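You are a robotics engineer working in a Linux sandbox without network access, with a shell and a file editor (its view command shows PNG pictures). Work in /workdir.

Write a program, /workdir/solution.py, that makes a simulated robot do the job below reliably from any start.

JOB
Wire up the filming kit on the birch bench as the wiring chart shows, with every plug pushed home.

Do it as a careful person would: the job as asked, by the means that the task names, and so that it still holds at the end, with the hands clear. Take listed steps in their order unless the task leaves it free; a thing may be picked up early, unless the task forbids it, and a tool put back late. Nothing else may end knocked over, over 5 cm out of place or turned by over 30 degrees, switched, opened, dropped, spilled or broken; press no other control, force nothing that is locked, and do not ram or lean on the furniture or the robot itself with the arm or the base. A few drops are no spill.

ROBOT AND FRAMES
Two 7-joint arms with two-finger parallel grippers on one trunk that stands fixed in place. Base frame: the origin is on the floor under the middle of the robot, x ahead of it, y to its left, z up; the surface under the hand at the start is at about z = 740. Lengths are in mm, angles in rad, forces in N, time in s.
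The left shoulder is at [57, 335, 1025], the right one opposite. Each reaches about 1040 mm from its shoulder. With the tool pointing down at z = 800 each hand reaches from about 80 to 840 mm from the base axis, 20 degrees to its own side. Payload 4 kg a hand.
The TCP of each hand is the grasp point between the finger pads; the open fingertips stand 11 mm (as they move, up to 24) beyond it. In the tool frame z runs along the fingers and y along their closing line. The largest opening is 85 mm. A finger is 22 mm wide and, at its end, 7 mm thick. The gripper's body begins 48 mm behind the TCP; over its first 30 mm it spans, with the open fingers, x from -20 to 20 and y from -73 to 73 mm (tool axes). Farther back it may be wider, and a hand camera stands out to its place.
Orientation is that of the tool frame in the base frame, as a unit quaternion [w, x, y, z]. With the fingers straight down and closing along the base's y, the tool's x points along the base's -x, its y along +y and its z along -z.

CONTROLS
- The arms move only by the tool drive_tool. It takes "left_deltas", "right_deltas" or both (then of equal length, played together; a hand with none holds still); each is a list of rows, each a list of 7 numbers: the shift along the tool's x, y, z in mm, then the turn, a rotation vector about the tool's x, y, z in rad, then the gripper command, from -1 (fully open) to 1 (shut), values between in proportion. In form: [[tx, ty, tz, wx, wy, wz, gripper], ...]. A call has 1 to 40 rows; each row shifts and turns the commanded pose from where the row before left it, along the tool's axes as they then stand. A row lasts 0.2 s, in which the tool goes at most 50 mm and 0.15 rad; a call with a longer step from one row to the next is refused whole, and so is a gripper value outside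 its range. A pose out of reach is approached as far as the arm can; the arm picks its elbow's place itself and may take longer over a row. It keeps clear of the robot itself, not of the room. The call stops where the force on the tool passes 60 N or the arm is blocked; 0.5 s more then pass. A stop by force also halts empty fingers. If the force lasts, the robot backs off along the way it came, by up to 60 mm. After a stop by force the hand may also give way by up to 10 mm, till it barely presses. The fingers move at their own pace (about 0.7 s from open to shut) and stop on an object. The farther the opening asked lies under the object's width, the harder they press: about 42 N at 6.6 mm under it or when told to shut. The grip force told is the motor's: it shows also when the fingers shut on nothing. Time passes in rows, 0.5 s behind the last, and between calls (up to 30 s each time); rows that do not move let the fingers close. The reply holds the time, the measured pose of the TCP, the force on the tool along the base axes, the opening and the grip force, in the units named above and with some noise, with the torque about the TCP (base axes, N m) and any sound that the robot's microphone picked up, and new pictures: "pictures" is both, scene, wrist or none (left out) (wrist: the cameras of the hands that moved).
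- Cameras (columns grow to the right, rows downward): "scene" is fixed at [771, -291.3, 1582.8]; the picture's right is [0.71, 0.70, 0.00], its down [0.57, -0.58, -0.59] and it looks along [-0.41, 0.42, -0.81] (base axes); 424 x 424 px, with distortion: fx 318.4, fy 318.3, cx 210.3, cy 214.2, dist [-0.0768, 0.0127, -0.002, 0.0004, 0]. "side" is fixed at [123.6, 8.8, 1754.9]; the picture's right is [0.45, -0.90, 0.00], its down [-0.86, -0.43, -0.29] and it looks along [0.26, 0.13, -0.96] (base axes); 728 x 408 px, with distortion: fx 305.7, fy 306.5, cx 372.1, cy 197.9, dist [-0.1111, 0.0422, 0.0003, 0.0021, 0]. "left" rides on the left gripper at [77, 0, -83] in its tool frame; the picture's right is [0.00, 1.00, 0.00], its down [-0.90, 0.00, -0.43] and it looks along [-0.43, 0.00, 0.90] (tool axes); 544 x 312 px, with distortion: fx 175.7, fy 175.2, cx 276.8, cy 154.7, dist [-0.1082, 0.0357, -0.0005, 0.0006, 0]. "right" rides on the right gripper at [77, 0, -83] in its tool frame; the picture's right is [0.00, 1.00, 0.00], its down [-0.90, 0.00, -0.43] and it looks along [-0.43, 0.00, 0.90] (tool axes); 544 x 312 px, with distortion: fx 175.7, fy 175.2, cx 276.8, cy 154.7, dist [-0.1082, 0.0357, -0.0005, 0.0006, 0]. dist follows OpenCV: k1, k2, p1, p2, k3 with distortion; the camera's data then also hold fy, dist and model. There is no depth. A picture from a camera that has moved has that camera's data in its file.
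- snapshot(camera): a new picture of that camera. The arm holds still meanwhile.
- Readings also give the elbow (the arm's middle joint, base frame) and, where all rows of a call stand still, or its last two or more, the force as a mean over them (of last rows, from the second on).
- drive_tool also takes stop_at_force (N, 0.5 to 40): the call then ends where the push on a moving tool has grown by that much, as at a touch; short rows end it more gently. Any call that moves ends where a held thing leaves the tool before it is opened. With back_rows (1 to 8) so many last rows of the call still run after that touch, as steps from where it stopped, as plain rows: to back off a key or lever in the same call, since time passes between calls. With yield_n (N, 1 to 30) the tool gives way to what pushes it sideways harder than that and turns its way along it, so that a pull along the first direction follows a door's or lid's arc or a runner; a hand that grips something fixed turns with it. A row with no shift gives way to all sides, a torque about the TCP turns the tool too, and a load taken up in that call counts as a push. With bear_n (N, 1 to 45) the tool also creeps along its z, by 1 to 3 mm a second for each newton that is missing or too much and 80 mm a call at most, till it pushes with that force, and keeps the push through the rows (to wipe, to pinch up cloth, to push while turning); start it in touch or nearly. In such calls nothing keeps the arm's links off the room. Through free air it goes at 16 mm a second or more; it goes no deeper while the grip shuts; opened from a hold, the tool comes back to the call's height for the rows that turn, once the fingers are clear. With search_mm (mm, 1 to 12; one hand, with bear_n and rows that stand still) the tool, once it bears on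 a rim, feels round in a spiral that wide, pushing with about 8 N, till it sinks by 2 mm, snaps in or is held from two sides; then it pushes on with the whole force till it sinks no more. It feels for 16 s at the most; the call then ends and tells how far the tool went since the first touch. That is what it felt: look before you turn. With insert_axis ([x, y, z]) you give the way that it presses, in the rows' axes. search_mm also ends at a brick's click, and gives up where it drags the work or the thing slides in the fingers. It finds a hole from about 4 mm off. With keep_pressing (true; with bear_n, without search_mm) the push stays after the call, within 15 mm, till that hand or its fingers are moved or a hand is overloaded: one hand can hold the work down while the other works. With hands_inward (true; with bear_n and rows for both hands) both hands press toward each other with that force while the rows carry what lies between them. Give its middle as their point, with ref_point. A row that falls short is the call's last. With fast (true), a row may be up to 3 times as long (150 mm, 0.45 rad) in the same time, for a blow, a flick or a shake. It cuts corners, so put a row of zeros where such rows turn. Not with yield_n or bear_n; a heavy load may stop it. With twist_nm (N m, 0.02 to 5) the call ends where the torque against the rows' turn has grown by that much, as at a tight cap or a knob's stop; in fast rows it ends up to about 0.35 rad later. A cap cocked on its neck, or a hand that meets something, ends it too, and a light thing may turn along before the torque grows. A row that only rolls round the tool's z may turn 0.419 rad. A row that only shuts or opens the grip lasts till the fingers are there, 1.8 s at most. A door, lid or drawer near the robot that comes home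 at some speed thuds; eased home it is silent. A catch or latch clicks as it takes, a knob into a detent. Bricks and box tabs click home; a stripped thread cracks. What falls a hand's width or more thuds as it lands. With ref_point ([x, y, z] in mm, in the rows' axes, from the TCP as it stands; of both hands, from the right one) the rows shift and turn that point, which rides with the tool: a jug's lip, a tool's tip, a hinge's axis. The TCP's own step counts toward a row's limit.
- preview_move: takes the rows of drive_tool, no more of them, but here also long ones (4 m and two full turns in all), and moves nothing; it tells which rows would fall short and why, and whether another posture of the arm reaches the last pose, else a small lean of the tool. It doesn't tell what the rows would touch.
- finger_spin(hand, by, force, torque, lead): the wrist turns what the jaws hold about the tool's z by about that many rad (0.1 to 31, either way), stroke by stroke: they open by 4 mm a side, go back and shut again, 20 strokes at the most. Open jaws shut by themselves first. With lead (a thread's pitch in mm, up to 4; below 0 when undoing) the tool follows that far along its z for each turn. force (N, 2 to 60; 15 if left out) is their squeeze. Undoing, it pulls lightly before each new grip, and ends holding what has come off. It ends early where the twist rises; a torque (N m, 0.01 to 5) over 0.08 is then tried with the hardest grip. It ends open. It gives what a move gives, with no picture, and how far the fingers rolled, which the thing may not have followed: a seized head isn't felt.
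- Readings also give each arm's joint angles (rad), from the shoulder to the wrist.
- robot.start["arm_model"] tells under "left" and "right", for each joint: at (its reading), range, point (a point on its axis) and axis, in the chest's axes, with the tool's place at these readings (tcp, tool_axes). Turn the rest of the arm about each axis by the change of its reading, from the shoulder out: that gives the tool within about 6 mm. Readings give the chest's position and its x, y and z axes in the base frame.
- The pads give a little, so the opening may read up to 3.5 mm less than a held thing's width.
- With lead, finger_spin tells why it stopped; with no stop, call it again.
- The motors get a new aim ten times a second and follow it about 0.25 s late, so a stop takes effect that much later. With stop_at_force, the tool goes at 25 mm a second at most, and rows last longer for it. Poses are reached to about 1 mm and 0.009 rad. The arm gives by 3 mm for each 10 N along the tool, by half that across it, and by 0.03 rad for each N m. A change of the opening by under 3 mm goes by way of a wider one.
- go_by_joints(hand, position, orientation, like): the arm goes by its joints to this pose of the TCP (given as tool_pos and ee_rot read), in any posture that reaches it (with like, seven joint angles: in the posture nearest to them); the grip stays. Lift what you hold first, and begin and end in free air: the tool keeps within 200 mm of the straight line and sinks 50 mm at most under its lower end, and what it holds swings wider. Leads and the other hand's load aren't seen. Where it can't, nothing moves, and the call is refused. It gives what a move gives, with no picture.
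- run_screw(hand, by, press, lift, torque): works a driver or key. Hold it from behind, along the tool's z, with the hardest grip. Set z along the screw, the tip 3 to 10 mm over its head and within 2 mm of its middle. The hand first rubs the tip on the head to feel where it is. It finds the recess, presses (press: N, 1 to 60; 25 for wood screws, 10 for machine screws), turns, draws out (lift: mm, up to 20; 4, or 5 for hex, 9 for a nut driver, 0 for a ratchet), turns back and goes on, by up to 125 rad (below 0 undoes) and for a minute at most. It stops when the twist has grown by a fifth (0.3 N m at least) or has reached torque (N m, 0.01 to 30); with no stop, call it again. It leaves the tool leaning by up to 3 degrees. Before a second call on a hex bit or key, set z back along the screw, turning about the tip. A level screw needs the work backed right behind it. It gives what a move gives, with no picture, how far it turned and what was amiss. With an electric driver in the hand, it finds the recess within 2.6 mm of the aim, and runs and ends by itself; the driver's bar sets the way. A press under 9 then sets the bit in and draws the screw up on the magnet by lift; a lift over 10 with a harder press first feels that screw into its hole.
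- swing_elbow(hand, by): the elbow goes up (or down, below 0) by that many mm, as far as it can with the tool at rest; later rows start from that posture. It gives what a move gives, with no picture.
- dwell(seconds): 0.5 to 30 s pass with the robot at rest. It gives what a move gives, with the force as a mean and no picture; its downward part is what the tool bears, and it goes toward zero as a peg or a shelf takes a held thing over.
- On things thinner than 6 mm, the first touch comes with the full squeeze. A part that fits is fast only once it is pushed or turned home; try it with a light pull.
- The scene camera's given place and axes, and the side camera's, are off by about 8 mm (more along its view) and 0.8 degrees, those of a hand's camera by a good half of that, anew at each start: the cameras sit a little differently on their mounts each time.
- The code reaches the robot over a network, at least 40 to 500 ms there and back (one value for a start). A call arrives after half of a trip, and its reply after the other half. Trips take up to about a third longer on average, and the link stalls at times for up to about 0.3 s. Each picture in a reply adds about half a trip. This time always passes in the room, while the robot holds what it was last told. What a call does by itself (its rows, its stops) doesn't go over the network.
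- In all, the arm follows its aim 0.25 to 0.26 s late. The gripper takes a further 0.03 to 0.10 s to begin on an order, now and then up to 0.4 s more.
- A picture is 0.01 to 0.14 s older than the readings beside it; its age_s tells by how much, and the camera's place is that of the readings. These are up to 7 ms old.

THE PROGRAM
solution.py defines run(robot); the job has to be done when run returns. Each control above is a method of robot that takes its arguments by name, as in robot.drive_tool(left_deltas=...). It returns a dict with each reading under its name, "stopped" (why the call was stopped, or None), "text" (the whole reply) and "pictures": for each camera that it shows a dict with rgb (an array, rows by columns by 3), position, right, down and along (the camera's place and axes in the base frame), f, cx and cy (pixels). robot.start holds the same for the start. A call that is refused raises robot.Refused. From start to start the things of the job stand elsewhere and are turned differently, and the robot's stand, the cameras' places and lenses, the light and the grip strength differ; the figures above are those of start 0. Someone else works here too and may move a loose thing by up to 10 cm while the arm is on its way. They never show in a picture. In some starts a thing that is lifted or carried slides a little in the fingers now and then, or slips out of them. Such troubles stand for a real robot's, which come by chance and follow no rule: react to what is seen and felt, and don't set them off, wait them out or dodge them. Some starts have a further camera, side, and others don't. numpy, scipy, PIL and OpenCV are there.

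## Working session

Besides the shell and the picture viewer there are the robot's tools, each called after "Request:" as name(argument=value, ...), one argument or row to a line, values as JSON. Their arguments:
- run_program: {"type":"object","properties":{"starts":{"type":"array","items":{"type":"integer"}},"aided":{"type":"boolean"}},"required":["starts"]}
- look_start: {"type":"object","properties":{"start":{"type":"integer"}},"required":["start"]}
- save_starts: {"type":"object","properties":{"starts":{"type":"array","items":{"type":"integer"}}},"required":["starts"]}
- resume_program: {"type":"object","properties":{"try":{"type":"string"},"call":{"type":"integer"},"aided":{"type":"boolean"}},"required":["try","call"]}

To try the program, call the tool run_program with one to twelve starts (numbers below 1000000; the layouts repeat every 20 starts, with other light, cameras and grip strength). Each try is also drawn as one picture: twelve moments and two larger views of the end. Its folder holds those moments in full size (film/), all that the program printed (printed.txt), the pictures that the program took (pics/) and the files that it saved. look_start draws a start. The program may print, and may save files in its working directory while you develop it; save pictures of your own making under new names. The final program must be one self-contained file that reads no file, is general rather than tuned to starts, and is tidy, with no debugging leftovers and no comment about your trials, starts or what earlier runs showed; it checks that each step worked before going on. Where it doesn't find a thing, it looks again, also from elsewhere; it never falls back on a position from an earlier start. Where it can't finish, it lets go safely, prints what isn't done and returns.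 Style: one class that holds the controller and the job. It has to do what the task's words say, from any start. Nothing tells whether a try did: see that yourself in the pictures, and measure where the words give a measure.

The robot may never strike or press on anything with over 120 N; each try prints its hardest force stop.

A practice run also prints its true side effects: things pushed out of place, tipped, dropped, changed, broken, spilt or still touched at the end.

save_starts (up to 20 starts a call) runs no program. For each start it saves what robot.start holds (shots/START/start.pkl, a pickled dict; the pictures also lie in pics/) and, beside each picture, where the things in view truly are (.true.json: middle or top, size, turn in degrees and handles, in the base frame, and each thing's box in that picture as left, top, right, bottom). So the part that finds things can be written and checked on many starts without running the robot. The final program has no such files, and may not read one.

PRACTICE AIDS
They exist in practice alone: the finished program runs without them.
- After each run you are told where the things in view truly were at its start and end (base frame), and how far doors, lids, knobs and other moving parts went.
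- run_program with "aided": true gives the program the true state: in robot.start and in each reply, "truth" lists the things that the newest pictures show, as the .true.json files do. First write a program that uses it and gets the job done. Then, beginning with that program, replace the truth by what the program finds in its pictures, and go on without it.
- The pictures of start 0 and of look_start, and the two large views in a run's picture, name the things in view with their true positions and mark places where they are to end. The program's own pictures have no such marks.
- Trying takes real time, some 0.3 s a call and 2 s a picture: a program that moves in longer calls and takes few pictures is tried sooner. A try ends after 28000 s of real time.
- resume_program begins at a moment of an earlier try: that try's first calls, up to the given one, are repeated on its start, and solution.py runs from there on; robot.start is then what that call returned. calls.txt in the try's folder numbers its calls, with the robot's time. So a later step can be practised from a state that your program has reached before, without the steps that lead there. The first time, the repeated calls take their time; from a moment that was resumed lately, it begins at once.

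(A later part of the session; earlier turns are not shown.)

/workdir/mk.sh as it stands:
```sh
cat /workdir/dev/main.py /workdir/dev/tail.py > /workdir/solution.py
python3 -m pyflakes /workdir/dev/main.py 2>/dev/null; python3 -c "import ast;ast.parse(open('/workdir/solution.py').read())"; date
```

```bash
cd /workdir; sed -n 1,420p dev/main.py
```

```text
"""Wires up the filming kit: each of the four leads joins the two sockets that the chart names.

The row of sockets is found with the hand cameras and gives the working frame: its origin is on the
bench under the light's socket, x points into the sockets, y along the row to the left and z up.
The job is a loop: survey the bench, choose one move of one plug, make it and check it.
"""
import heapq
from collections import Counter
from contextlib import suppress
from copy import copy
from itertools import combinations, count, permutations, product
from types import SimpleNamespace as Record

import cv2
import numpy as np
from scipy.optimize import least_squares
from scipy.spatial.distance import cdist
from scipy.spatial.transform import Rotation

HANDS = ("left", "right")
AHEAD, UP = np.array([1.0, 0.0, 0.0]), np.array([0.0, 0.0, 1.0])

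# The kit. Sockets: place along the row, width and height of the hole.
SOCKETS = {
    "light 12 V": (0.0, 6.8, 6.8), "hub 12 V": (102.1, 6.8, 6.8), "hub 5 V": (158.2, 13.5, 6.0),
    "mic OUT": (250.2, 4.8, 4.8), "camera POWER": (337.4, 13.5, 6.0), "camera MIC": (379.3, 4.8, 4.8),
    "camera PHONES": (421.3, 4.8, 4.8), "camera VIDEO": (463.4, 15.4, 5.8),
    "monitor IN": (558.7, 15.4, 5.8), "monitor OUT": (602.6, 15.4, 5.8)}
CHART = {"red": ("mic OUT", "camera MIC"), "white": ("light 12 V", "hub 12 V"),
         "blue": ("camera VIDEO", "monitor IN"), "yellow": ("hub 5 V", "camera POWER")}
PLUGS = {"red": Record(wide=12, high=12, nose=14), "white": Record(wide=13, high=12, nose=10),
         "blue": Record(wide=21, high=12, nose=9), "yellow": Record(wide=17, high=10, nose=9)}
CABLE = Record(wide=4, high=4, nose=0)
HALF_BODY = 15.0
PLATE = (28.0, 24.0)
SOCKET_HEIGHT = 30.0
ROW_ENDS = (-45.0, 650.0)
ROW_TOP, FREE_OVER_ROW = 58.0, 25.0  # over the row a hand has this much room before the kit's tall parts
SLACK_SPAN = 270.0  # farther apart than this, one plug of a lead drags the other

# The bench: its height in the base frame, the wall on its left and stretches where a lead can wait.
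BENCH_HEIGHT = 740.0
WALL = 965.0
WAITING = ((-180, -55), (0, 130), (160, 290), (280, 410), (450, 580), (635, 770))
MAP_STEP = 1.5
MAP_X, MAP_Y = np.meshgrid(np.arange(-369, 60, MAP_STEP), np.arange(-222, 930, MAP_STEP), indexing="ij")

# The hand.
CAMERA_AT = np.array([77.0, 0.0, -83.0])
FINGER_ROW = 178  # the open fingers show in a hand camera's picture below this row
FINGER_END, FINGER_HALF = 24.0, 11.0
LEANS = (0.0, 0.15, 0.3, 0.45)
WRIST, ARM, ACROSS = 309.5, 700.0, 510.0  # TCP to wrist; how far a wrist goes out and a hand across
CARRY_HEIGHT = 95.0
NEAREST_EYE = 260.0  # a hand camera that looks down stays this far ahead of the robot
MOST_STEPS, MOST_SETBACKS_IN_A_ROW = 90, 12


def rotation(vector):
    return cv2.Rodrigues(np.asarray(vector, float))[0]


def turn_between(axes, goal):
    """The rotation vector, in the first axes, that turns them into the second."""
    return Rotation.from_matrix(axes.T @ goal).as_rotvec()


def tool_axes(yaw=0.0, lean=0.0):
    """Fingers down, closing across the heading yaw, their tips leaning that way by lean."""
    return rotation(UP * yaw) @ rotation([0, -lean, 0]) @ np.diag([-1.0, 1.0, -1.0])


def points(x, y, z):
    return np.stack(np.broadcast_arrays(x, y, z), -1).astype(float)


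def ramp(value, low, high):
    return np.clip((value - low) / (high - low), 0, 1)


def overlap(one, other):
    """The length that two stretches have in common."""
    return max(min(max(one), max(other)) - max(min(one), min(other)), 0)


def blur(image, sigma):
    return cv2.GaussianBlur(np.asarray(image, np.float32), (0, 0), sigma)


def project(view, places):
    q = (places - view.place) @ view.axes
    depth = np.maximum(q[..., 2], 1.0)
    x, y = q[..., 0] / depth, q[..., 1] / depth
    k1, k2, p1, p2, k3 = view.dist
    r2 = np.minimum(x * x + y * y, 9.0)
    gain = 1 + r2 * (k1 + r2 * (k2 + r2 * k3))
    u = x * gain + 2 * p1 * x * y + p2 * (r2 + 2 * x * x)
    v = y * gain + p1 * (r2 + 2 * y * y) + 2 * p2 * x * y
    return np.stack([u, v], -1) * view.focal + view.centre


def sample(image, pixels):
    pixels = np.clip(pixels, -1e4, 1e4).astype(np.float32)
    return cv2.remap(image, pixels[..., 0], pixels[..., 1], cv2.INTER_LINEAR)


def steps(pose, path, step):
    """The poses, a row apart, along straight lines from pose through the poses of path."""
    place, axes = pose
    for goal, goal_axes in path:
        turn = turn_between(axes, goal_axes)
        number = int(max(np.linalg.norm(goal - place) / step, np.linalg.norm(turn) / 0.145)) + 1
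        for part in np.arange(1, number + 1) / number:
            yield place + (goal - place) * part, axes @ rotation(turn * part)
        place, axes = goal, goal_axes


def cheapest_start(start, choices, reached):
    """The first action of the cheapest way to a goal; choices(state) yields (cost, action, state)."""
    order, seen = count(), set()
    queue = [(0.0, next(order), None, start)]
    while queue:
        total, _, first, state = heapq.heappop(queue)
        if reached(state):
            return first
        if state not in seen:
            seen.add(state)
            for cost, action, after in choices(state):
                heapq.heappush(queue, (total + cost, next(order), first or action, after))
    return None


def plate_picture(across, up, socket):
    """A socket's pale plate with its dark hole, on a grid of the row's face."""
    _, wide, high = SOCKETS[socket]
    edge = abs(up[1, 0] - up[0, 0]) / 2
    plate = ramp(PLATE[0] / 2 - abs(across), -edge, edge) * ramp(PLATE[1] / 2 - abs(up), -edge, edge)
    if wide == high:
        return plate - ramp(wide / 2 - np.hypot(across, up), -edge, edge)
    return plate - ramp(wide / 2 - abs(across), -edge, edge) * ramp(high / 2 - abs(up), -edge, edge)


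def plug_pattern(lead, yaw):
    """Weights that score a plug's body with its cable behind it and bare bench around it."""
    x, y = np.mgrid[-36:36.1:MAP_STEP, -36:36.1:MAP_STEP]
    x, y = x * np.cos(yaw) + y * np.sin(yaw), abs(y * np.cos(yaw) - x * np.sin(yaw))
    outside = np.maximum(abs(x) - HALF_BODY, y - PLUGS[lead].wide / 2)
    parts = ((0.8, outside < -1), (0.2, (x < -17) & (x > -32) & (y < 2.2)), (-0.2, (x > 20) & (x < 34) & (y < 2.5)),
             (-0.7, (outside > 3.5) & (outside < 9) & ((x > 0) | (y > 6))))
    return sum(weight * part / part.sum() for weight, part in parts).astype(np.float32)


def box_distance(view, pixels, centre, axes, low, high):
    """How many pixels each pixel lies outside the outline of a box."""
    corners = project(view, centre + np.array(list(product(*zip(low, high)))) @ axes.T)
    outline = corners[cv2.convexHull(corners.astype(np.float32), returnPoints=False).ravel()]
    sides = np.roll(outline, -1, 0) - outline
    normals = sides[:, ::-1] * [1, -1] / (np.linalg.norm(sides, axis=1, keepdims=True) + 1e-9)
    return (pixels @ normals.T - (outline * normals).sum(1)).max(-1)


def plug_at(lead, x, y, yaw=0.0, size=None):
    """A plug, or a piece of another size, that lies flat on the bench."""
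    size = size or PLUGS[lead]
    return Record(lead=lead, size=size, centre=np.array([x, y, size.high / 2]), yaw=yaw, socket=None, seen=True)


def plug_in(lead, socket):
    """A plug that is home in a socket."""
    plug = plug_at(lead, -HALF_BODY, SOCKETS[socket][0])
    plug.centre[2], plug.socket = SOCKET_HEIGHT, socket
    return plug


def covers(plug, places):
    """Whether places lie so near to a plug that no other plug of its lead can be there."""
    along, across, _ = np.moveaxis((places - plug.centre) @ rotation(UP * plug.yaw), -1, 0)
    return (along > -42) & (along < 26) & (abs(across) < plug.size.wide / 2 + 6)


def has_arrived(plug, stretch):
    """Whether a plug lies in the stretch of the bench or, with no stretch, sits in a socket."""
    return stretch[0] <= plug.centre[1] <= stretch[1] if stretch else bool(plug.socket)


def cuts(lower, upper):
    """The places where one cable is cut in two by another that lies on it, in maps of 1 mm."""
    number, labels = cv2.connectedComponents((lower > 0.7).astype(np.uint8))
    pieces = [np.argwhere(labels == label) for label in range(1, number)]
    cover = cv2.dilate(upper, np.ones((5, 5))) > 0.5
    for one, other in combinations([piece for piece in pieces if len(piece) > 45], 2):
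        gaps = cdist(one, other)
        i, j = np.unravel_index(np.argmin(gaps), gaps.shape)
        gap = np.rint(np.linspace(one[i], other[j], 20)).astype(int)
        if gaps[i, j] < 60 and cover[tuple(gap.T)].mean() > 0.6:
            yield gap.mean(0)


def hold_for(plug, lean, clearance=1.2, back=3.0, room=7.0):
    """How a hand holds a plug: its lean, its TCP from the plug's centre in the plug's axes, its opening before."""
    tip = np.array([8 * lean - back, 0.0, clearance + FINGER_HALF * np.sin(lean) - plug.size.high / 2])
    return Record(lean=lean, offset=tip - FINGER_END * tool_axes(0.0, lean)[:, 2], opening=plug.size.wide + 2 * room)


def hand_pose(plug, hold, up=0.0, back=0.0):
    """The pose of a hand that holds the plug, raised by up and drawn away from the row by back."""
    place = plug.centre + rotation(UP * plug.yaw) @ hold.offset + UP * up - AHEAD * back
    return place, tool_axes(plug.yaw, hold.lean)


def hover_pose(plug, hold):
    place, axes = hand_pose(plug, hold)
    return place - 60 * axes[:, 2], axes


def room_to_kit(plug, hold):
    """How far a hand that takes the plug stays from the kit."""
    half = hold.opening / 2
    corners = np.array([[FINGER_HALF, half + 8, FINGER_END], [FINGER_HALF, half + 8, -12], [17, half + 31, -22],
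                        [20, 70, -62], [56, 30, -84], [56, 30, -120]])
    edge = np.linspace(corners[:-1], corners[1:], 6).reshape(-1, 3)
    outline = np.concatenate([edge * [x, y, 1] for x, y in product((1, -1), (1, -1))] + [points(105, [-45, 45], -85)])
    place, axes = hand_pose(plug, hold)
    x, y, z = (place + outline @ axes.T).T
    room = np.where(z < ROW_TOP, 0.0, FREE_OVER_ROW) - x
    return np.maximum(room, np.maximum(ROW_ENDS[0] - 5 - y, y - ROW_ENDS[1] - 5)).min()


def eye_pose(x, y, z, yaw=0.0, lean=0.0):
    """The pose of a hand whose camera is at this place."""
    axes = tool_axes(yaw, lean)
    return np.array([x, y, z], float) - axes @ CAMERA_AT, axes


def carry_path(plug, goal, hold):
    """Up from the bench, across in front of the row and down to just short of the goal."""
    across = [hand_pose(plug, hold, CARRY_HEIGHT, max(plug.centre[0] + 60, 0))]
    if goal.socket:
        back = plug.size.nose + 8
        across += [hand_pose(goal, hold, CARRY_HEIGHT - SOCKET_HEIGHT, back + 30), hand_pose(goal, hold, 0, back)]
    else:
        across += [hand_pose(goal, hold, CARRY_HEIGHT), hand_pose(goal, hold, 14)]
    return [hand_pose(plug, hold, 35)] + across


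class Wiring:
    """The controller and the job. A step that fails raises RuntimeError and the job looks again."""

    def __init__(self, robot):
        self.robot = robot
        self.state = robot.start
        self.arms = {hand: Record(**{key: np.array(robot.start["arm_model"][hand][key], float) for key in
                                     ("at", "range", "point", "axis", "tcp", "tool_axes")}) for hand in HANDS}
        self.chest = np.array(robot.start["chest position"], float)
        self.grip = {hand: -1.0 for hand in HANDS}
        self.forget_row()
        self.wood = {}
        self.maps, self.plugs = {}, {}
        self.close_views = []
        self.filled, self.home, self.hopeless = set(), set(), set()
        self.held = None
        self.task = None
        self.waits, self.tips, self.unhooked, self.misses = Counter(), Counter(), Counter(), Counter()

    # ---- Moving

    def set_frame(self, frame):
        self.frame = np.array(frame, float)
        self.origin, self.turn = self.frame[:3], rotation(UP * self.frame[3])

    def pose(self, hand):
        axes = Rotation.from_quat(np.roll(self.state[hand + "_ee_rot"], -1)).as_matrix()
        return (np.array(self.state[hand + "_tool_pos"]) - self.origin) @ self.turn, self.turn.T @ axes

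    def angles(self, hand):
        return np.array(self.state[hand + "_joint angles"], float)

    def shoulder(self, hand):
        return (self.chest + self.arms[hand].point[1] - self.origin) @ self.turn

    def command(self, control, **arguments):
        self.state = getattr(self.robot, control)(**arguments)
        if self.heard("pop"):
            self.home.clear()

    def heard(self, sound):
        return any(line.startswith("heard") and sound in line for line in self.state["text"].split("\n"))

    def drive(self, paths, step=48.0, **options):
        """Moves the hands along their paths together and tells whether nothing stopped them."""
        rows = {hand: [] for hand in paths}
        for hand, path in paths.items():
            place, axes = self.pose(hand)
            for goal, goal_axes in steps((place, axes), path, step):
                rows[hand].append([*((goal - place) @ axes).tolist(), *turn_between(axes, goal_axes).tolist(), self.grip[hand]])
                place, axes = goal, goal_axes
        number = max(map(len, rows.values()))
        for hand in rows:
            rows[hand] += self.still(hand, number - len(rows[hand]))
        for first in range(0, number, 40):
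            self.command("drive_tool", **{hand + "_deltas": rows[hand][first:first + 40] for hand in rows}, **options)
            if self.state["stopped"]:
                return False
        return True

    def still(self, hand, number):
        return [[0.0] * 6 + [self.grip[hand]]] * number

    def go(self, hand, path, step=48.0, within=8.0, **options):
        """Moves one hand through free air and corrects its last pose till it is within so many mm."""
        for _ in range(4):
            if not self.drive({hand: path}, step, **options):
                raise RuntimeError(f"the {hand} hand was stopped on its way")
            miss = np.linalg.norm(self.pose(hand)[0] - path[-1][0])
            if miss < within:
                break
            path = path[-1:]
        if miss > within + 2 or np.linalg.norm(turn_between(self.pose(hand)[1], path[-1][1])) > 0.08:
            raise RuntimeError(f"the {hand} hand fell short")

    def set_opening(self, hand, opening, wait=True):
        self.grip[hand] = float(np.clip(1 - opening / 43.0, -1, 1))
        if wait:
            self.command("drive_tool", **{hand + "_deltas": self.still(hand, 1)})

    def go_by_joints(self, hand, pose, like):
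        place, axes = pose
        orientation = np.roll(Rotation.from_matrix(self.turn @ axes).as_quat(), 1)
        try:
            self.command("go_by_joints", hand=hand, position=(self.origin + self.turn @ place).tolist(),
                         orientation=orientation.tolist(), like=[float(angle) for angle in like])
        except self.robot.Refused:
            return False
        return not self.state["stopped"]

    def solve(self, hand, angles, pose, rounds):
        """Joint angles for a pose, found from the given ones as the robot would, and the joints' places."""
        arm = self.arms[hand]
        for _ in range(rounds):
            axes, shift = self.turn.T, (self.chest - self.origin) @ self.turn
            joints, directions = np.empty((7, 3)), np.empty((7, 3))
            for k, change in enumerate(angles - arm.at):
                joints[k], directions[k] = axes @ arm.point[k] + shift, axes @ arm.axis[k]
                axes = axes @ rotation(arm.axis[k] * change)
                shift = joints[k] - axes @ arm.point[k]
            place = axes @ arm.tcp + shift
            miss = np.r_[(pose[0] - place) / 300, turn_between(np.eye(3), pose[1] @ arm.tool_axes @ axes.T)]
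            if abs(miss).max() < 5e-3:
                return angles, joints
            slopes = np.r_[np.cross(directions, place - joints).T / 300, directions.T]
            change = slopes.T @ np.linalg.solve(slopes @ slopes.T + 1e-3 * np.eye(6), miss)
            angles = angles + change * min(1, 0.4 / abs(change).max())
        return None, None

    def rehearse(self, hand, angles, pose, path):
        """The joint angles at the end of a path and the strain along it; None if it can't be followed."""
        low, high = self.arms[hand].range.T
        strain = 0.0
        for goal in steps(pose, path, 45.0):
            angles, joints = self.solve(hand, angles, goal, 8)
            if angles is None:
                return None
            room = min((angles - low).min(), (high - angles).min(), angles[3] - 0.25, angles[5] - 0.15,
                       (self.wall - 90 - joints[:, 1].max()) / 200)
            if room < 0.04:
                return None
            strain = max(strain, 0.3 - room)
        return angles, strain

    def postures(self, hand, pose, swings):
        """Joint angles for a pose, with the elbow swung outward by about each of these amounts."""
        towards = pose[0] - WRIST * pose[1][:, 2] - self.shoulder(hand)
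        bearing = np.arctan2(towards[1], towards[0]) + self.frame[3]
        for swing in np.multiply(swings, 1 if hand == "left" else -1):
            seed = np.array([-bearing - 0.6 * swing, 0.6, -swing, 1.7, 0.5 * swing, 1.1, np.pi])
            angles, _ = self.solve(hand, seed, pose, 40)
            if angles is not None:
                yield (angles + np.pi) % (2 * np.pi) - np.pi

    def station(self, hand, pose):
        """A pose high above the given one and well clear of the kit, where the arm may change its posture."""
        shoulder = self.shoulder(hand)
        out = (pose[0] - shoulder) * [1, 1, 0]
        place = shoulder + out * min(1.0, 470 / np.linalg.norm(out))
        return np.array([min(place[0], -140.0), min(place[1], self.wall - 280), 280.0]), pose[1]

    def travel(self, poses):
        """Takes hands to poses high over the bench, and into their usual posture."""
        straight = {}
        for hand, pose in poses.items():
            usual = next(self.postures(hand, pose, [0.8]), None)
            end = self.rehearse(hand, self.angles(hand), self.pose(hand), [pose])
            if usual is None or (end and abs(end[0] - usual).max() < 0.7):
                straight[hand] = [pose]
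                continue
            if self.pose(hand)[0][2] < 230:
                self.drive({hand: [self.station(hand, self.pose(hand))]})
            if not self.go_by_joints(hand, pose, usual):
                straight[hand] = [pose]
        if straight and not self.drive(straight):
            raise RuntimeError("a hand was stopped on its way")

    def make_room_for(self, hand):
        """Swings the other arm outward about its shoulder."""
        other, bearing = ("right", -0.4) if hand == "left" else ("left", 0.1)
        place, axes = self.pose(other)
        out = place - self.shoulder(other)
        angle = bearing - np.arctan2(out[1], out[0])
        if angle * bearing > 0.01:
            swing = rotation(UP * angle)
            out *= [*[min(1.0, 330 / np.hypot(out[0], out[1]))] * 2, 1]
            self.go(other, [(self.shoulder(other) + swing @ out, swing @ axes)], within=30.0)

    # ---- Finding the row of sockets

    def look(self, hand):
        picture = self.robot.snapshot(camera=hand)["pictures"][hand]
        left, _, right = np.linalg.svd(np.array([picture["right"], picture["down"], picture["along"]], float).T)
        view = Record(hand=hand, rgb=np.asarray(picture["rgb"], np.float32),
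                      told=(np.array(picture["position"], float), left @ right), dist=picture.get("dist", [0] * 5),
```

```bash
cd /workdir; sh mk.sh; sed -n 420,800p dev/main.py
```

```text
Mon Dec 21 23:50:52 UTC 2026
                      told=(np.array(picture["position"], float), left @ right), dist=picture.get("dist", [0] * 5),
                      focal=np.array([picture["f"], picture.get("fy", picture["f"])]),
                      centre=np.array([picture["cx"], picture["cy"]]))
        view.grey = view.rgb.mean(2)
        self.place_view(view)
        return view

    def place_view(self, view):
        """Puts a view's camera into the working frame, allowing for how it sits on its mount."""
        (place, axes), mount = view.told, self.mounts[view.hand]
        view.place = (place + axes @ mount[:3] - self.origin) @ self.turn
        view.axes = self.turn.T @ axes @ rotation(mount[3:] / 100)

    def match_row(self, view):
        """The score and the frame of the best match of the whole row of plates, in a view of the base frame."""
        up, along = np.mgrid[18:-18.1:-3.0, -30:635:3.0]
        pattern = blur(sum(plate_picture(along - SOCKETS[name][0], up, name) for name in SOCKETS), 0.7)
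        up, along = np.mgrid[18:-18.1:-3.0, -750:750:3.0]
        image = np.log(view.grey + 10)
        image -= blur(image, 12)
        best = (-1.0, None)
        for yaw, x in product(np.radians(np.arange(-6, 6.1, 1.5)), np.arange(430, 860, 6.0)):
            face = points(x - along * np.sin(yaw), along * np.cos(yaw), BENCH_HEIGHT + SOCKET_HEIGHT + up)
            scores = cv2.matchTemplate(sample(image, project(view, face)), pattern, cv2.TM_CCOEFF_NORMED)[0]
            k = int(np.argmax(scores))
            if scores[k] > best[0]:
                best = (scores[k], [*face[0, k + 10, :2], BENCH_HEIGHT, yaw])
        return best

    @staticmethod
    def find_plate(view, socket, reach):
        """The pixel of a socket's middle, sought within reach of where it is expected, or None."""
        step = 0.5
        middle = np.array([0.0, SOCKETS[socket][0], SOCKET_HEIGHT])
        u, v = project(view, middle)
        if not (15 < u < view.grey.shape[1] - 15 and 10 < v < view.grey.shape[0] - 10):
            return None
        up, along = np.mgrid[14:-14.1:-step, -17:17.1:step]
        pattern = blur(plate_picture(along, up, socket), 0.8 * np.linalg.norm(middle - view.place) / view.focal[0] / step)
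        up, along = np.mgrid[14 + reach:-14.1 - reach:-step, -17 - reach:17.1 + reach:step]
        patch = sample(view.grey, project(view, middle + points(0.0, along, up)))
        scores = cv2.matchTemplate(patch, pattern, cv2.TM_CCOEFF_NORMED)
        _, score, _, (i, j) = cv2.minMaxLoc(scores)
        if score < 0.88 or not (0 < i < len(scores) - 1 and 0 < j < len(scores) - 1):
            return None
        across, down = (0.5 * (a - c) / (a - 2 * b + c - 1e-9) for a, b, c in (scores[j, i - 1:i + 2], scores[j - 1:j + 2, i]))
        return project(view, middle + [0.0, (i + across) * step - reach, reach - (j + down) * step])

    def calibrate(self, views):
        """Fits the working frame and both camera mounts to the plates; tells how many each hand saw."""
        def misses(values):
            self.set_frame(values[:4] * [1, 1, 1, 0.01])
            self.mounts = {"left": values[4:10], "right": values[10:]}
            for view in views:
                self.place_view(view)
            pixels = [(project(view, middles) - found).ravel() for view, middles, found in seen]
            return np.concatenate(pixels + [[values[2] - BENCH_HEIGHT], values[4:] / np.tile([20, 20, 20, 3, 3, 3], 2)])

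        for reach in (16, 6, 3):
            seen = []
            for view in views:
                self.place_view(view)
                found = {name: self.find_plate(view, name, reach) for name in SOCKETS}
                names = [name for name in SOCKETS if found[name] is not None]
                if names:
                    seen.append((view, points(0.0, [SOCKETS[name][0] for name in names], SOCKET_HEIGHT),
                                 np.array([found[name] for name in names])))
            start = np.r_[self.frame * [1, 1, 1, 100], self.mounts["left"], self.mounts["right"]]
            misses(least_squares(misses, start, loss="soft_l1", f_scale=0.4).x)
        return [sum(len(found) for view, _, found in seen if view.hand == hand) for hand in HANDS]

    def forget_row(self):
        """Makes the base frame the working frame, with the cameras where they are told to be."""
        self.set_frame([0.0, 0.0, 0.0, 0.0])
        self.mounts = {hand: np.zeros(6) for hand in HANDS}
        self.wall = np.inf

    def find_row(self):
        self.forget_row()
        for hand, side in zip(HANDS, (1, -1)):
            pose = np.array([400.0, 240.0 * side, 1080.0]), tool_axes()
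            usual = next(self.postures(hand, pose, [0.8]))
            if abs(usual - self.angles(hand)).max() > 1.2:
                self.go_by_joints(hand, pose, usual)
        for x, y, z in ((440, 200, 960), (400, 170, 990), (470, 240, 1000), (430, 150, 930)):
            self.forget_row()
            self.drive({hand: [(np.array([x, y * side, z], float), tool_axes(0.0, 0.35))] for hand, side in zip(HANDS, (1, -1))})
            views = [self.look(hand) for hand in HANDS]
            for _, frame in sorted(map(self.match_row, views), key=lambda match: -match[0]):
                self.set_frame(frame)
                if max(self.calibrate(views)) >= 8:
                    self.wall = WALL
                    return views
        raise RuntimeError("the row of sockets was not found")

    def measure_row(self):
        views = self.find_row()
        for left, right, x, z, yaw, lean in ((480, 120, -150, 130, 0.0, 0.25), (440, 140, -130, 150, 0.6, 0.0),
                                             (400, 100, -200, 250, 0.3, 0.0)):
            self.drive({"left": [eye_pose(x, left, z, yaw, lean)], "right": [eye_pose(x, right, z, -yaw, lean)]})
            views += [self.look(hand) for hand in HANDS]
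        if min(self.calibrate(views)) < 12:
            raise RuntimeError("the sockets could not be measured")

    # ---- Finding the leads

    def look_at_leads(self, hand):
        """A view with two pictures of each lead's colour: a strict one for plugs and a keen one for cables."""
        view = self.look(hand)
        rgb = view.rgb
        if hand not in self.wood:
            bench = sample(rgb, project(view, points(*np.mgrid[-280:-30:6.0, -200:200:6.0], 0.0) + [0, view.place[1], 0]))
            self.wood[hand] = np.median(bench[bench.min(2) > 0], 0)
        level = (rgb / self.wood[hand]).mean(2)
        r, g, b = np.moveaxis(rgb / self.wood[hand] / (level[..., None] + 0.05), 2, 0)
        scale = view.focal[0] / view.place[2]
        bare = ((abs(b - r) < 0.25) & (abs(r - g) < 0.15) & (level > 0.4))[..., None]
        filled = (blur(rgb * bare, 12 * scale) + 1e-3 * self.wood[hand]) / (blur(bare, 12 * scale)[..., None] + 1e-3)
        bench = cv2.medianBlur(np.where(bare, rgb, filled).astype(np.uint8), 2 * int(25 * scale) + 1) + np.float32(1)
        tint = rgb / bench
        cool = (tint[..., 2] - tint[..., 0]) / tint.mean(2).clip(0.2)
        bright = (rgb[..., 2] - bench[..., 2]) / np.minimum(0.4 * bench[..., 2], 250 - bench[..., 2]).clip(20)
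        lit = np.minimum(ramp(bright, 0.1, 0.6), ramp(cool, 0.06, 0.2)) * ramp(tint[..., 0], 0.85, 0.97)
        shaded = ramp(cool, 0.18, 0.3) * ramp(level, 0.4, 0.55) * ramp(b - r, 0.75, 0.6)
        shaded = cv2.morphologyEx(shaded, cv2.MORPH_OPEN, np.ones((2 * int(3.5 * scale) + 3,) * 2))
        white = np.maximum(lit, shaded)
        colours = {"red": ramp(r - np.maximum(g, b) - 0.5 * np.maximum(g - b, 0), 0.12, 0.7), "white": white,
                   "blue": ramp(b - r, 0.3, 0.85) * ramp(level, 0.1, 0.2) * ramp(tint[..., 0], 0.95, 0.75) * (1 - white),
                   "yellow": ramp(np.minimum(r, g) - b, 0.15, 0.6)}
        r, g, b = np.moveaxis(np.log(tint + 0.02), 2, 0)
        cables = {"red": ramp(r - g - 0.5 * np.maximum(g - b, 0), 0.08, 0.26) * ramp(level, 0.15, 0.25), "white": white,
                  "blue": ramp(b - r, 0.14, 0.32) * ramp(r, -0.08, -0.22) * ramp(level, 0.15, 0.25) * (1 - white),
                  "yellow": ramp(g - b - np.maximum(r - g, 0), 0.08, 0.26) * ramp(level, 0.25, 0.35)}
        view.colours = {lead: image.astype(np.float32) for lead, image in colours.items()}
        view.cables = {lead: np.maximum(image, colours[lead]).astype(np.float32) for lead, image in cables.items()}
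        return view

    @staticmethod
    def nearness(view, x, y):
        """How well a view shows each place of a grid on the bench; zero where it is hidden."""
        pixels = project(view, points(x, y, 5.0))
        aside, below = abs(pixels[..., 0] - view.centre[0]), pixels[..., 1] - FINGER_ROW
        clear = ((below < 0) | (aside < 35) | (aside > 95 + 1.4 * below)) & (pixels[..., 1] > 2)
        shown = sample(np.ones_like(view.grey), pixels) * (clear & ((x < -2) | (y < ROW_ENDS[0]) | (y > ROW_ENDS[1])))
        return shown / np.linalg.norm(points(x, y, 0.0) - view.place, axis=-1)

    @staticmethod
    def find_loose(lead, image, x, y):
        """What looks like plugs of a lead in a map of its colour, the clearest first."""
        yaws = np.radians(np.arange(-180, 180, 10))
        rows, columns = np.nonzero(cv2.blur(image, (7, 7)) > 0.45)
        if not len(rows):
            return []
        part = np.s_[max(rows.min() - 25, 0):rows.max() + 26, max(columns.min() - 25, 0):columns.max() + 26]
        x, y = x[part], y[part]
        scores = np.array([cv2.filter2D(image[part], -1, plug_pattern(lead, yaw), borderType=cv2.BORDER_CONSTANT) for yaw in yaws])
        found = []
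        while len(found) < 5 and scores.max() > 0.55:
            k, i, j = np.unravel_index(np.argmax(scores), scores.shape)
            found.append(plug_at(lead, x[i, j], y[i, j], yaws[k]))
            found[-1].score = scores.max()
            scores[:, covers(found[-1], points(x, y, 0.0))] = 0
        return found

    @staticmethod
    def shows_plugged(view, lead, socket):
        top = plug_in(lead, socket).centre + points(*np.mgrid[-13:-1:2.0, -3:3.1:2.0], PLUGS[lead].high / 2)
        return sample(view.colours[lead], project(view, top)).mean() > 0.5

    def read_views(self, views):
        """Maps the leads, each place from its nearest view, and lists the plugs of each."""
        pixels = [project(view, points(MAP_X, MAP_Y, 5.0)) for view in views]
        nearness = np.array([self.nearness(view, MAP_X, MAP_Y) for view in views])
        shares = nearness / (nearness.max(0) + 1e-9)
        for lead, sockets in CHART.items():
            self.maps[lead] = np.max([sample(view.cables[lead], at) * (share > 0.97) for view, at, share in zip(views, pixels, shares)], 0)
            plugs = [plug_in(lead, socket) for socket in sockets if socket in self.filled and self.shows_plugged(
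                min(views, key=lambda view: abs(view.place[1] - SOCKETS[socket][0])), lead, socket)]
            self.home -= set(sockets) - {plug.socket for plug in plugs}
            free = np.all([(MAP_X < -45) | (abs(MAP_Y - plug.centre[1]) > 35) for plug in plugs], 0)
            loose = [plug for view, at, share in zip(views, pixels, shares) if len(plugs) < 2
                     for plug in self.find_loose(lead, sample(view.colours[lead], at) * (free & (share > 0.85)), MAP_X, MAP_Y)]
            for plug in sorted(loose, key=lambda plug: -plug.score):
                if len(plugs) < 2 and not any(covers(other, plug.centre) for other in plugs if not other.socket):
                    plugs.append(plug)
            self.plugs[lead] = plugs

    def survey(self):
        """Looks over the bench with both hands, and again from elsewhere while a plug is missing."""
        views, self.close_views = self.close_views, []
        for hand in HANDS:
            self.set_opening(hand, 86, wait=False)
        for x, left, right, z in ((-215, 490, 100, 340), (-160, 340, -50, 260), (-290, 640, 220, 300)):
            self.travel({"left": eye_pose(x, left, z), "right": eye_pose(x, right, z)})
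            views += [self.look_at_leads(hand) for hand in HANDS]
            self.read_views(views)
            if all(len(plugs) == 2 for plugs in self.plugs.values()):
                return
        for lead, plugs in self.plugs.items():
            while len(plugs) < 2:
                plugs.append(self.guess_plug(lead))

    def guess_plug(self, lead):
        """A stand-in for a hidden plug, where the lead looks thickest away from its known plug."""
        thickness = cv2.blur(self.maps[lead], (9, 9))
        for plug in self.plugs[lead]:
            thickness[np.hypot(MAP_X - plug.centre[0], MAP_Y - plug.centre[1]) < 45] = 0
        place = np.unravel_index(np.argmax(thickness), thickness.shape)
        plug = plug_at(lead, MAP_X[place], MAP_Y[place])
        plug.seen = False
        return plug

    @staticmethod
    def fit_outline(view, plug):
        """Shifts and turns a plug till its outline fits a view; gives the misfit that is left."""
        size = plug.size
        half = np.array([HALF_BODY, size.wide / 2, size.high / 2])
        rows, columns = np.indices(view.grey.shape)
        pixels, colour = np.c_[columns.ravel(), rows.ravel()].astype(float), view.colours[plug.lead].ravel()
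        near = np.linalg.norm(pixels - project(view, plug.centre), axis=1) < 60
        pixels, colour = pixels[near], colour[near]

        def posed(change):
            return plug.centre + change * [1, 1, 0], rotation(UP * (plug.yaw + change[2] / 30))

        change = np.zeros(3)
        for soft in (3.0, 1.5):
            pose = posed(change)
            body = box_distance(view, pixels, *pose, -half, half)
            ends = np.minimum(box_distance(view, pixels, *pose, [-45, -4.5, -4], [-HALF_BODY, 4.5, 4]),
                              box_distance(view, pixels, *pose, [HALF_BODY, -3, -3], [HALF_BODY + size.nose, 3, 3]))
            used = (abs(body) < soft + 2.5) & (ends > 0)
            if used.sum() < 20:
                return 1.0
            fit = least_squares(lambda values: np.r_[
                ramp(box_distance(view, pixels[used], *posed(values), -half, half), soft, -soft) - colour[used], values / 20],
                change, loss="soft_l1", f_scale=0.3, diff_step=1e-3)
            change = fit.x
        plug.centre, plug.yaw = posed(change)[0], plug.yaw + change[2] / 30
        return abs(fit.fun).mean()

    def find_close(self, view, plug):
        """The plug as a close view shows it: flat or standing on its narrow side."""
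        if plug.socket:
            found = plug_in(plug.lead, plug.socket)
        else:
            x, y = np.mgrid[-55:55:MAP_STEP, -55:55:MAP_STEP] + plug.centre[:2, None, None]
            image = sample(view.colours[plug.lead], project(view, points(x, y, 6.0)))
            near = [other for other in self.find_loose(plug.lead, image, x, y) if np.linalg.norm(other.centre - plug.centre) < 15]
            if not near:
                self.close_views = [view]
                raise RuntimeError(f"the {plug.lead} plug is not where it was seen")
            found = near[0]
        guesses = [found]
        if not plug.socket and found.size.wide > found.size.high + 3:
            upright = Record(wide=found.size.high, high=found.size.wide, nose=found.size.nose)
            guesses.append(plug_at(plug.lead, *found.centre[:2], found.yaw, upright))
        misfit, found = min(((self.fit_outline(view, guess), guess) for guess in guesses), key=lambda fit: fit[0])
        if misfit > 0.3:
            raise RuntimeError(f"the {plug.lead} plug is not clearly seen")
        if plug.socket:
            found.centre[1], found.yaw = plug.centre[1], plug.yaw
        if abs(np.sin((found.yaw - plug.yaw) / 2)) > 0.25:
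            raise RuntimeError(f"the {plug.lead} plug has turned")
        return found

    def find_crossings(self, pair, x, y):
        """Looks at two leads around a place from close by; yields (upper, lower) and x of each crossing."""
        pose = eye_pose(np.clip(x - 25, NEAREST_EYE - self.origin[0], -125), y, 190)
        hand = min(HANDS, key=lambda side: np.linalg.norm(self.shoulder(side) - pose[0]))
        self.make_room_for(hand)
        self.travel({hand: pose})
        view, grid = self.look_at_leads(hand), np.mgrid[x - 90:x + 90, y - 110:y + 110]
        pixels, shown = project(view, points(*grid, 5.0)), self.nearness(view, *grid) > 0
        maps = {lead: sample(view.cables[lead], pixels) * shown for lead in pair}
        for upper, lower in permutations(pair):
            for row, _ in cuts(maps[lower], maps[upper]):
                yield (upper, lower), x - 90 + row

    def find_layers(self, loose):
        """For each pair (upper, lower) of leads that cross, the x of the crossing nearest to the row."""
        layers = {}
        cables = {lead: cv2.dilate(cv2.medianBlur(image, 3), np.ones((7, 7))) > 0.4 for lead, image in self.maps.items()}
        for pair in combinations(loose, 2):
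            touch = cables[pair[0]] & cables[pair[1]] & (MAP_X < -15)
            ends = [[plug.centre[1] for plug in self.plugs[lead]] for lead in pair]
            if touch.sum() >= 12:
                front, y = np.median(MAP_X[touch]), np.median(MAP_Y[touch])
            elif overlap(*ends):
                front, y = -320.0, np.median(ends)
            else:
                continue
            for x in (front, front - 100) if front > -260 else (front,):
                for order, place in self.find_crossings(pair, x, y):
                    layers[order] = max(place, layers.get(order, place))
        return layers

    # ---- Planning

    def choose_task(self, loose, layers):
        """The next lead to move, and the stretch where it is to wait or None for its sockets.

        A lead is not pulled out from under another, nor plugged in over one that is still loose.
        """
        ends = {lead: [plug.centre[1] for plug in self.plugs[lead]] for lead in loose}
        cable = {lead: np.r_[MAP_Y[(cv2.blur(self.maps[lead], (3, 3)) > 0.4) & (MAP_X > -230)], ends[lead]] for lead in loose}
        zones = {lead: sorted(SOCKETS[socket][0] for socket in CHART[lead]) for lead in CHART}

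        def burden(lead, where, low, high):
            if where != "as found":
                return 25.0 * (overlap(where, (low, high)) > 0)
            return 25.0 * any(low < y < high for y in ends[lead]) + min(((cable[lead] > low) & (cable[lead] < high)).sum() / 300, 1.5)

        def choices(state):
            done = [(low - 35, high + 35) for lead, (low, high) in zones.items() if lead not in dict(state)]
            for lead, where in state:
                others = tuple(entry for entry in state if entry[0] != lead)
                now = ends[lead] if where == "as found" else where
                for stretch in (None,) + WAITING:
                    low, high = stretch or zones[lead]
                    outside = [y for y in now if not (stretch and low <= y <= high)]
                    if not outside or (lead, stretch) in self.hopeless:
                        continue
                    way = np.mean(now), (low + high) / 2
                    heading = np.sign(way[1] - way[0])
                    cost = len(outside) + abs(way[1] - way[0]) / 150 + (sum(overlap(way, zone) for zone in done) / 130) ** 2
                    if stretch:
                        cost += 3 * self.waits[lead] + 15 * any(overlap(stretch, zone) > 15 for zone in done)
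                    for other, there in others:
                        cost += burden(other, there, low - 45, high + 45)
                        cost += 2.0 * (min(way) < np.mean(ends[other] if there == "as found" else there) < max(way))
                        if where == there == "as found" and (other, lead) in layers:
                            cost += 12.0 if (cable[other] * heading).max() > min(y * heading for y in now) else 0.5
                    yield cost, (lead, stretch), tuple(sorted(others + ((lead, stretch),))) if stretch else others

        return cheapest_start(tuple((lead, "as found") for lead in sorted(loose)), choices, lambda state: not state)

    def free_spots(self, lead):
        """Places along the bench where a plug of this lead can lie flat, with room for the fingers."""
        taken = cv2.blur(np.maximum.reduce(list(self.maps.values())), (3, 3)) > 0.3
        spots = []
        for y in np.arange(WAITING[0][0] + 10, WAITING[-1][1], 25.0):
            beside_plug = any(abs(y - SOCKETS[socket][0]) < 45 for socket in self.filled)
            for x in (-160.0,) if beside_plug else (-85.0, -60.0, -120.0, -160.0):
                if not taken[(abs(MAP_X[:, 0] - x + 5) < 40)][:, abs(MAP_Y[0] - y) < 27].any():
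                    spots.append(plug_at(lead, x, y))
                    break
        return spots

    def grips(self, plug):
        """The pairs (hand, lean) that reach a plug and keep clear of the kit there."""
        pairs = set()
        for lean in LEANS:
            hold = hold_for(plug, lean, back=6.0, room=5.0)
            place, axes = hand_pose(plug, hold, 25.0)
            if room_to_kit(plug, hold) > 3:
                pairs |= {(hand, lean) for hand, side in zip(HANDS, (1, -1))
                          if np.linalg.norm(place - WRIST * axes[:, 2] - self.shoulder(hand)) < ARM
                          and side * (self.shoulder(hand)[1] - place[1]) < ACROSS}
        return pairs

    def choose_move(self, lead, stretch, barred):
        """The next (plug, goal) that walks a lead to its stretch or sockets without dragging or twisting it."""
        plugs = self.plugs[lead]
        places = plugs + self.free_spots(lead) + [plug_in(lead, socket) for socket in CHART[lead]
                                                  if not stretch and socket not in [plug.socket for plug in plugs]]
        tails = np.array([place.centre - 25 * rotation(UP * place.yaw)[:, 0] for place in places])
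        grips = [self.grips(place) for place in places]
        cramped = [not place.socket and place.centre[0] > -26 for place in places]

        def choices(at):
            for end, start in enumerate(at):
                other = at[1 - end]
                for goal in range(len(plugs), len(places)):
                    common = grips[start] & grips[goal]
                    if places[start].socket or goal in at or not common or (start, goal) in barred:
                        continue
                    apart = tails[goal] - tails[other]
                    cost = 1 + min(lean for _, lean in common) + np.linalg.norm(tails[goal] - tails[start]) / 2000
                    cost += max(np.linalg.norm(apart) - SLACK_SPAN, 0) / 20 + max(65 - abs(apart[1]), 0) / 15
                    cost += 5.0 * (apart[1] * (tails[start] - tails[other])[1] < 0)
```

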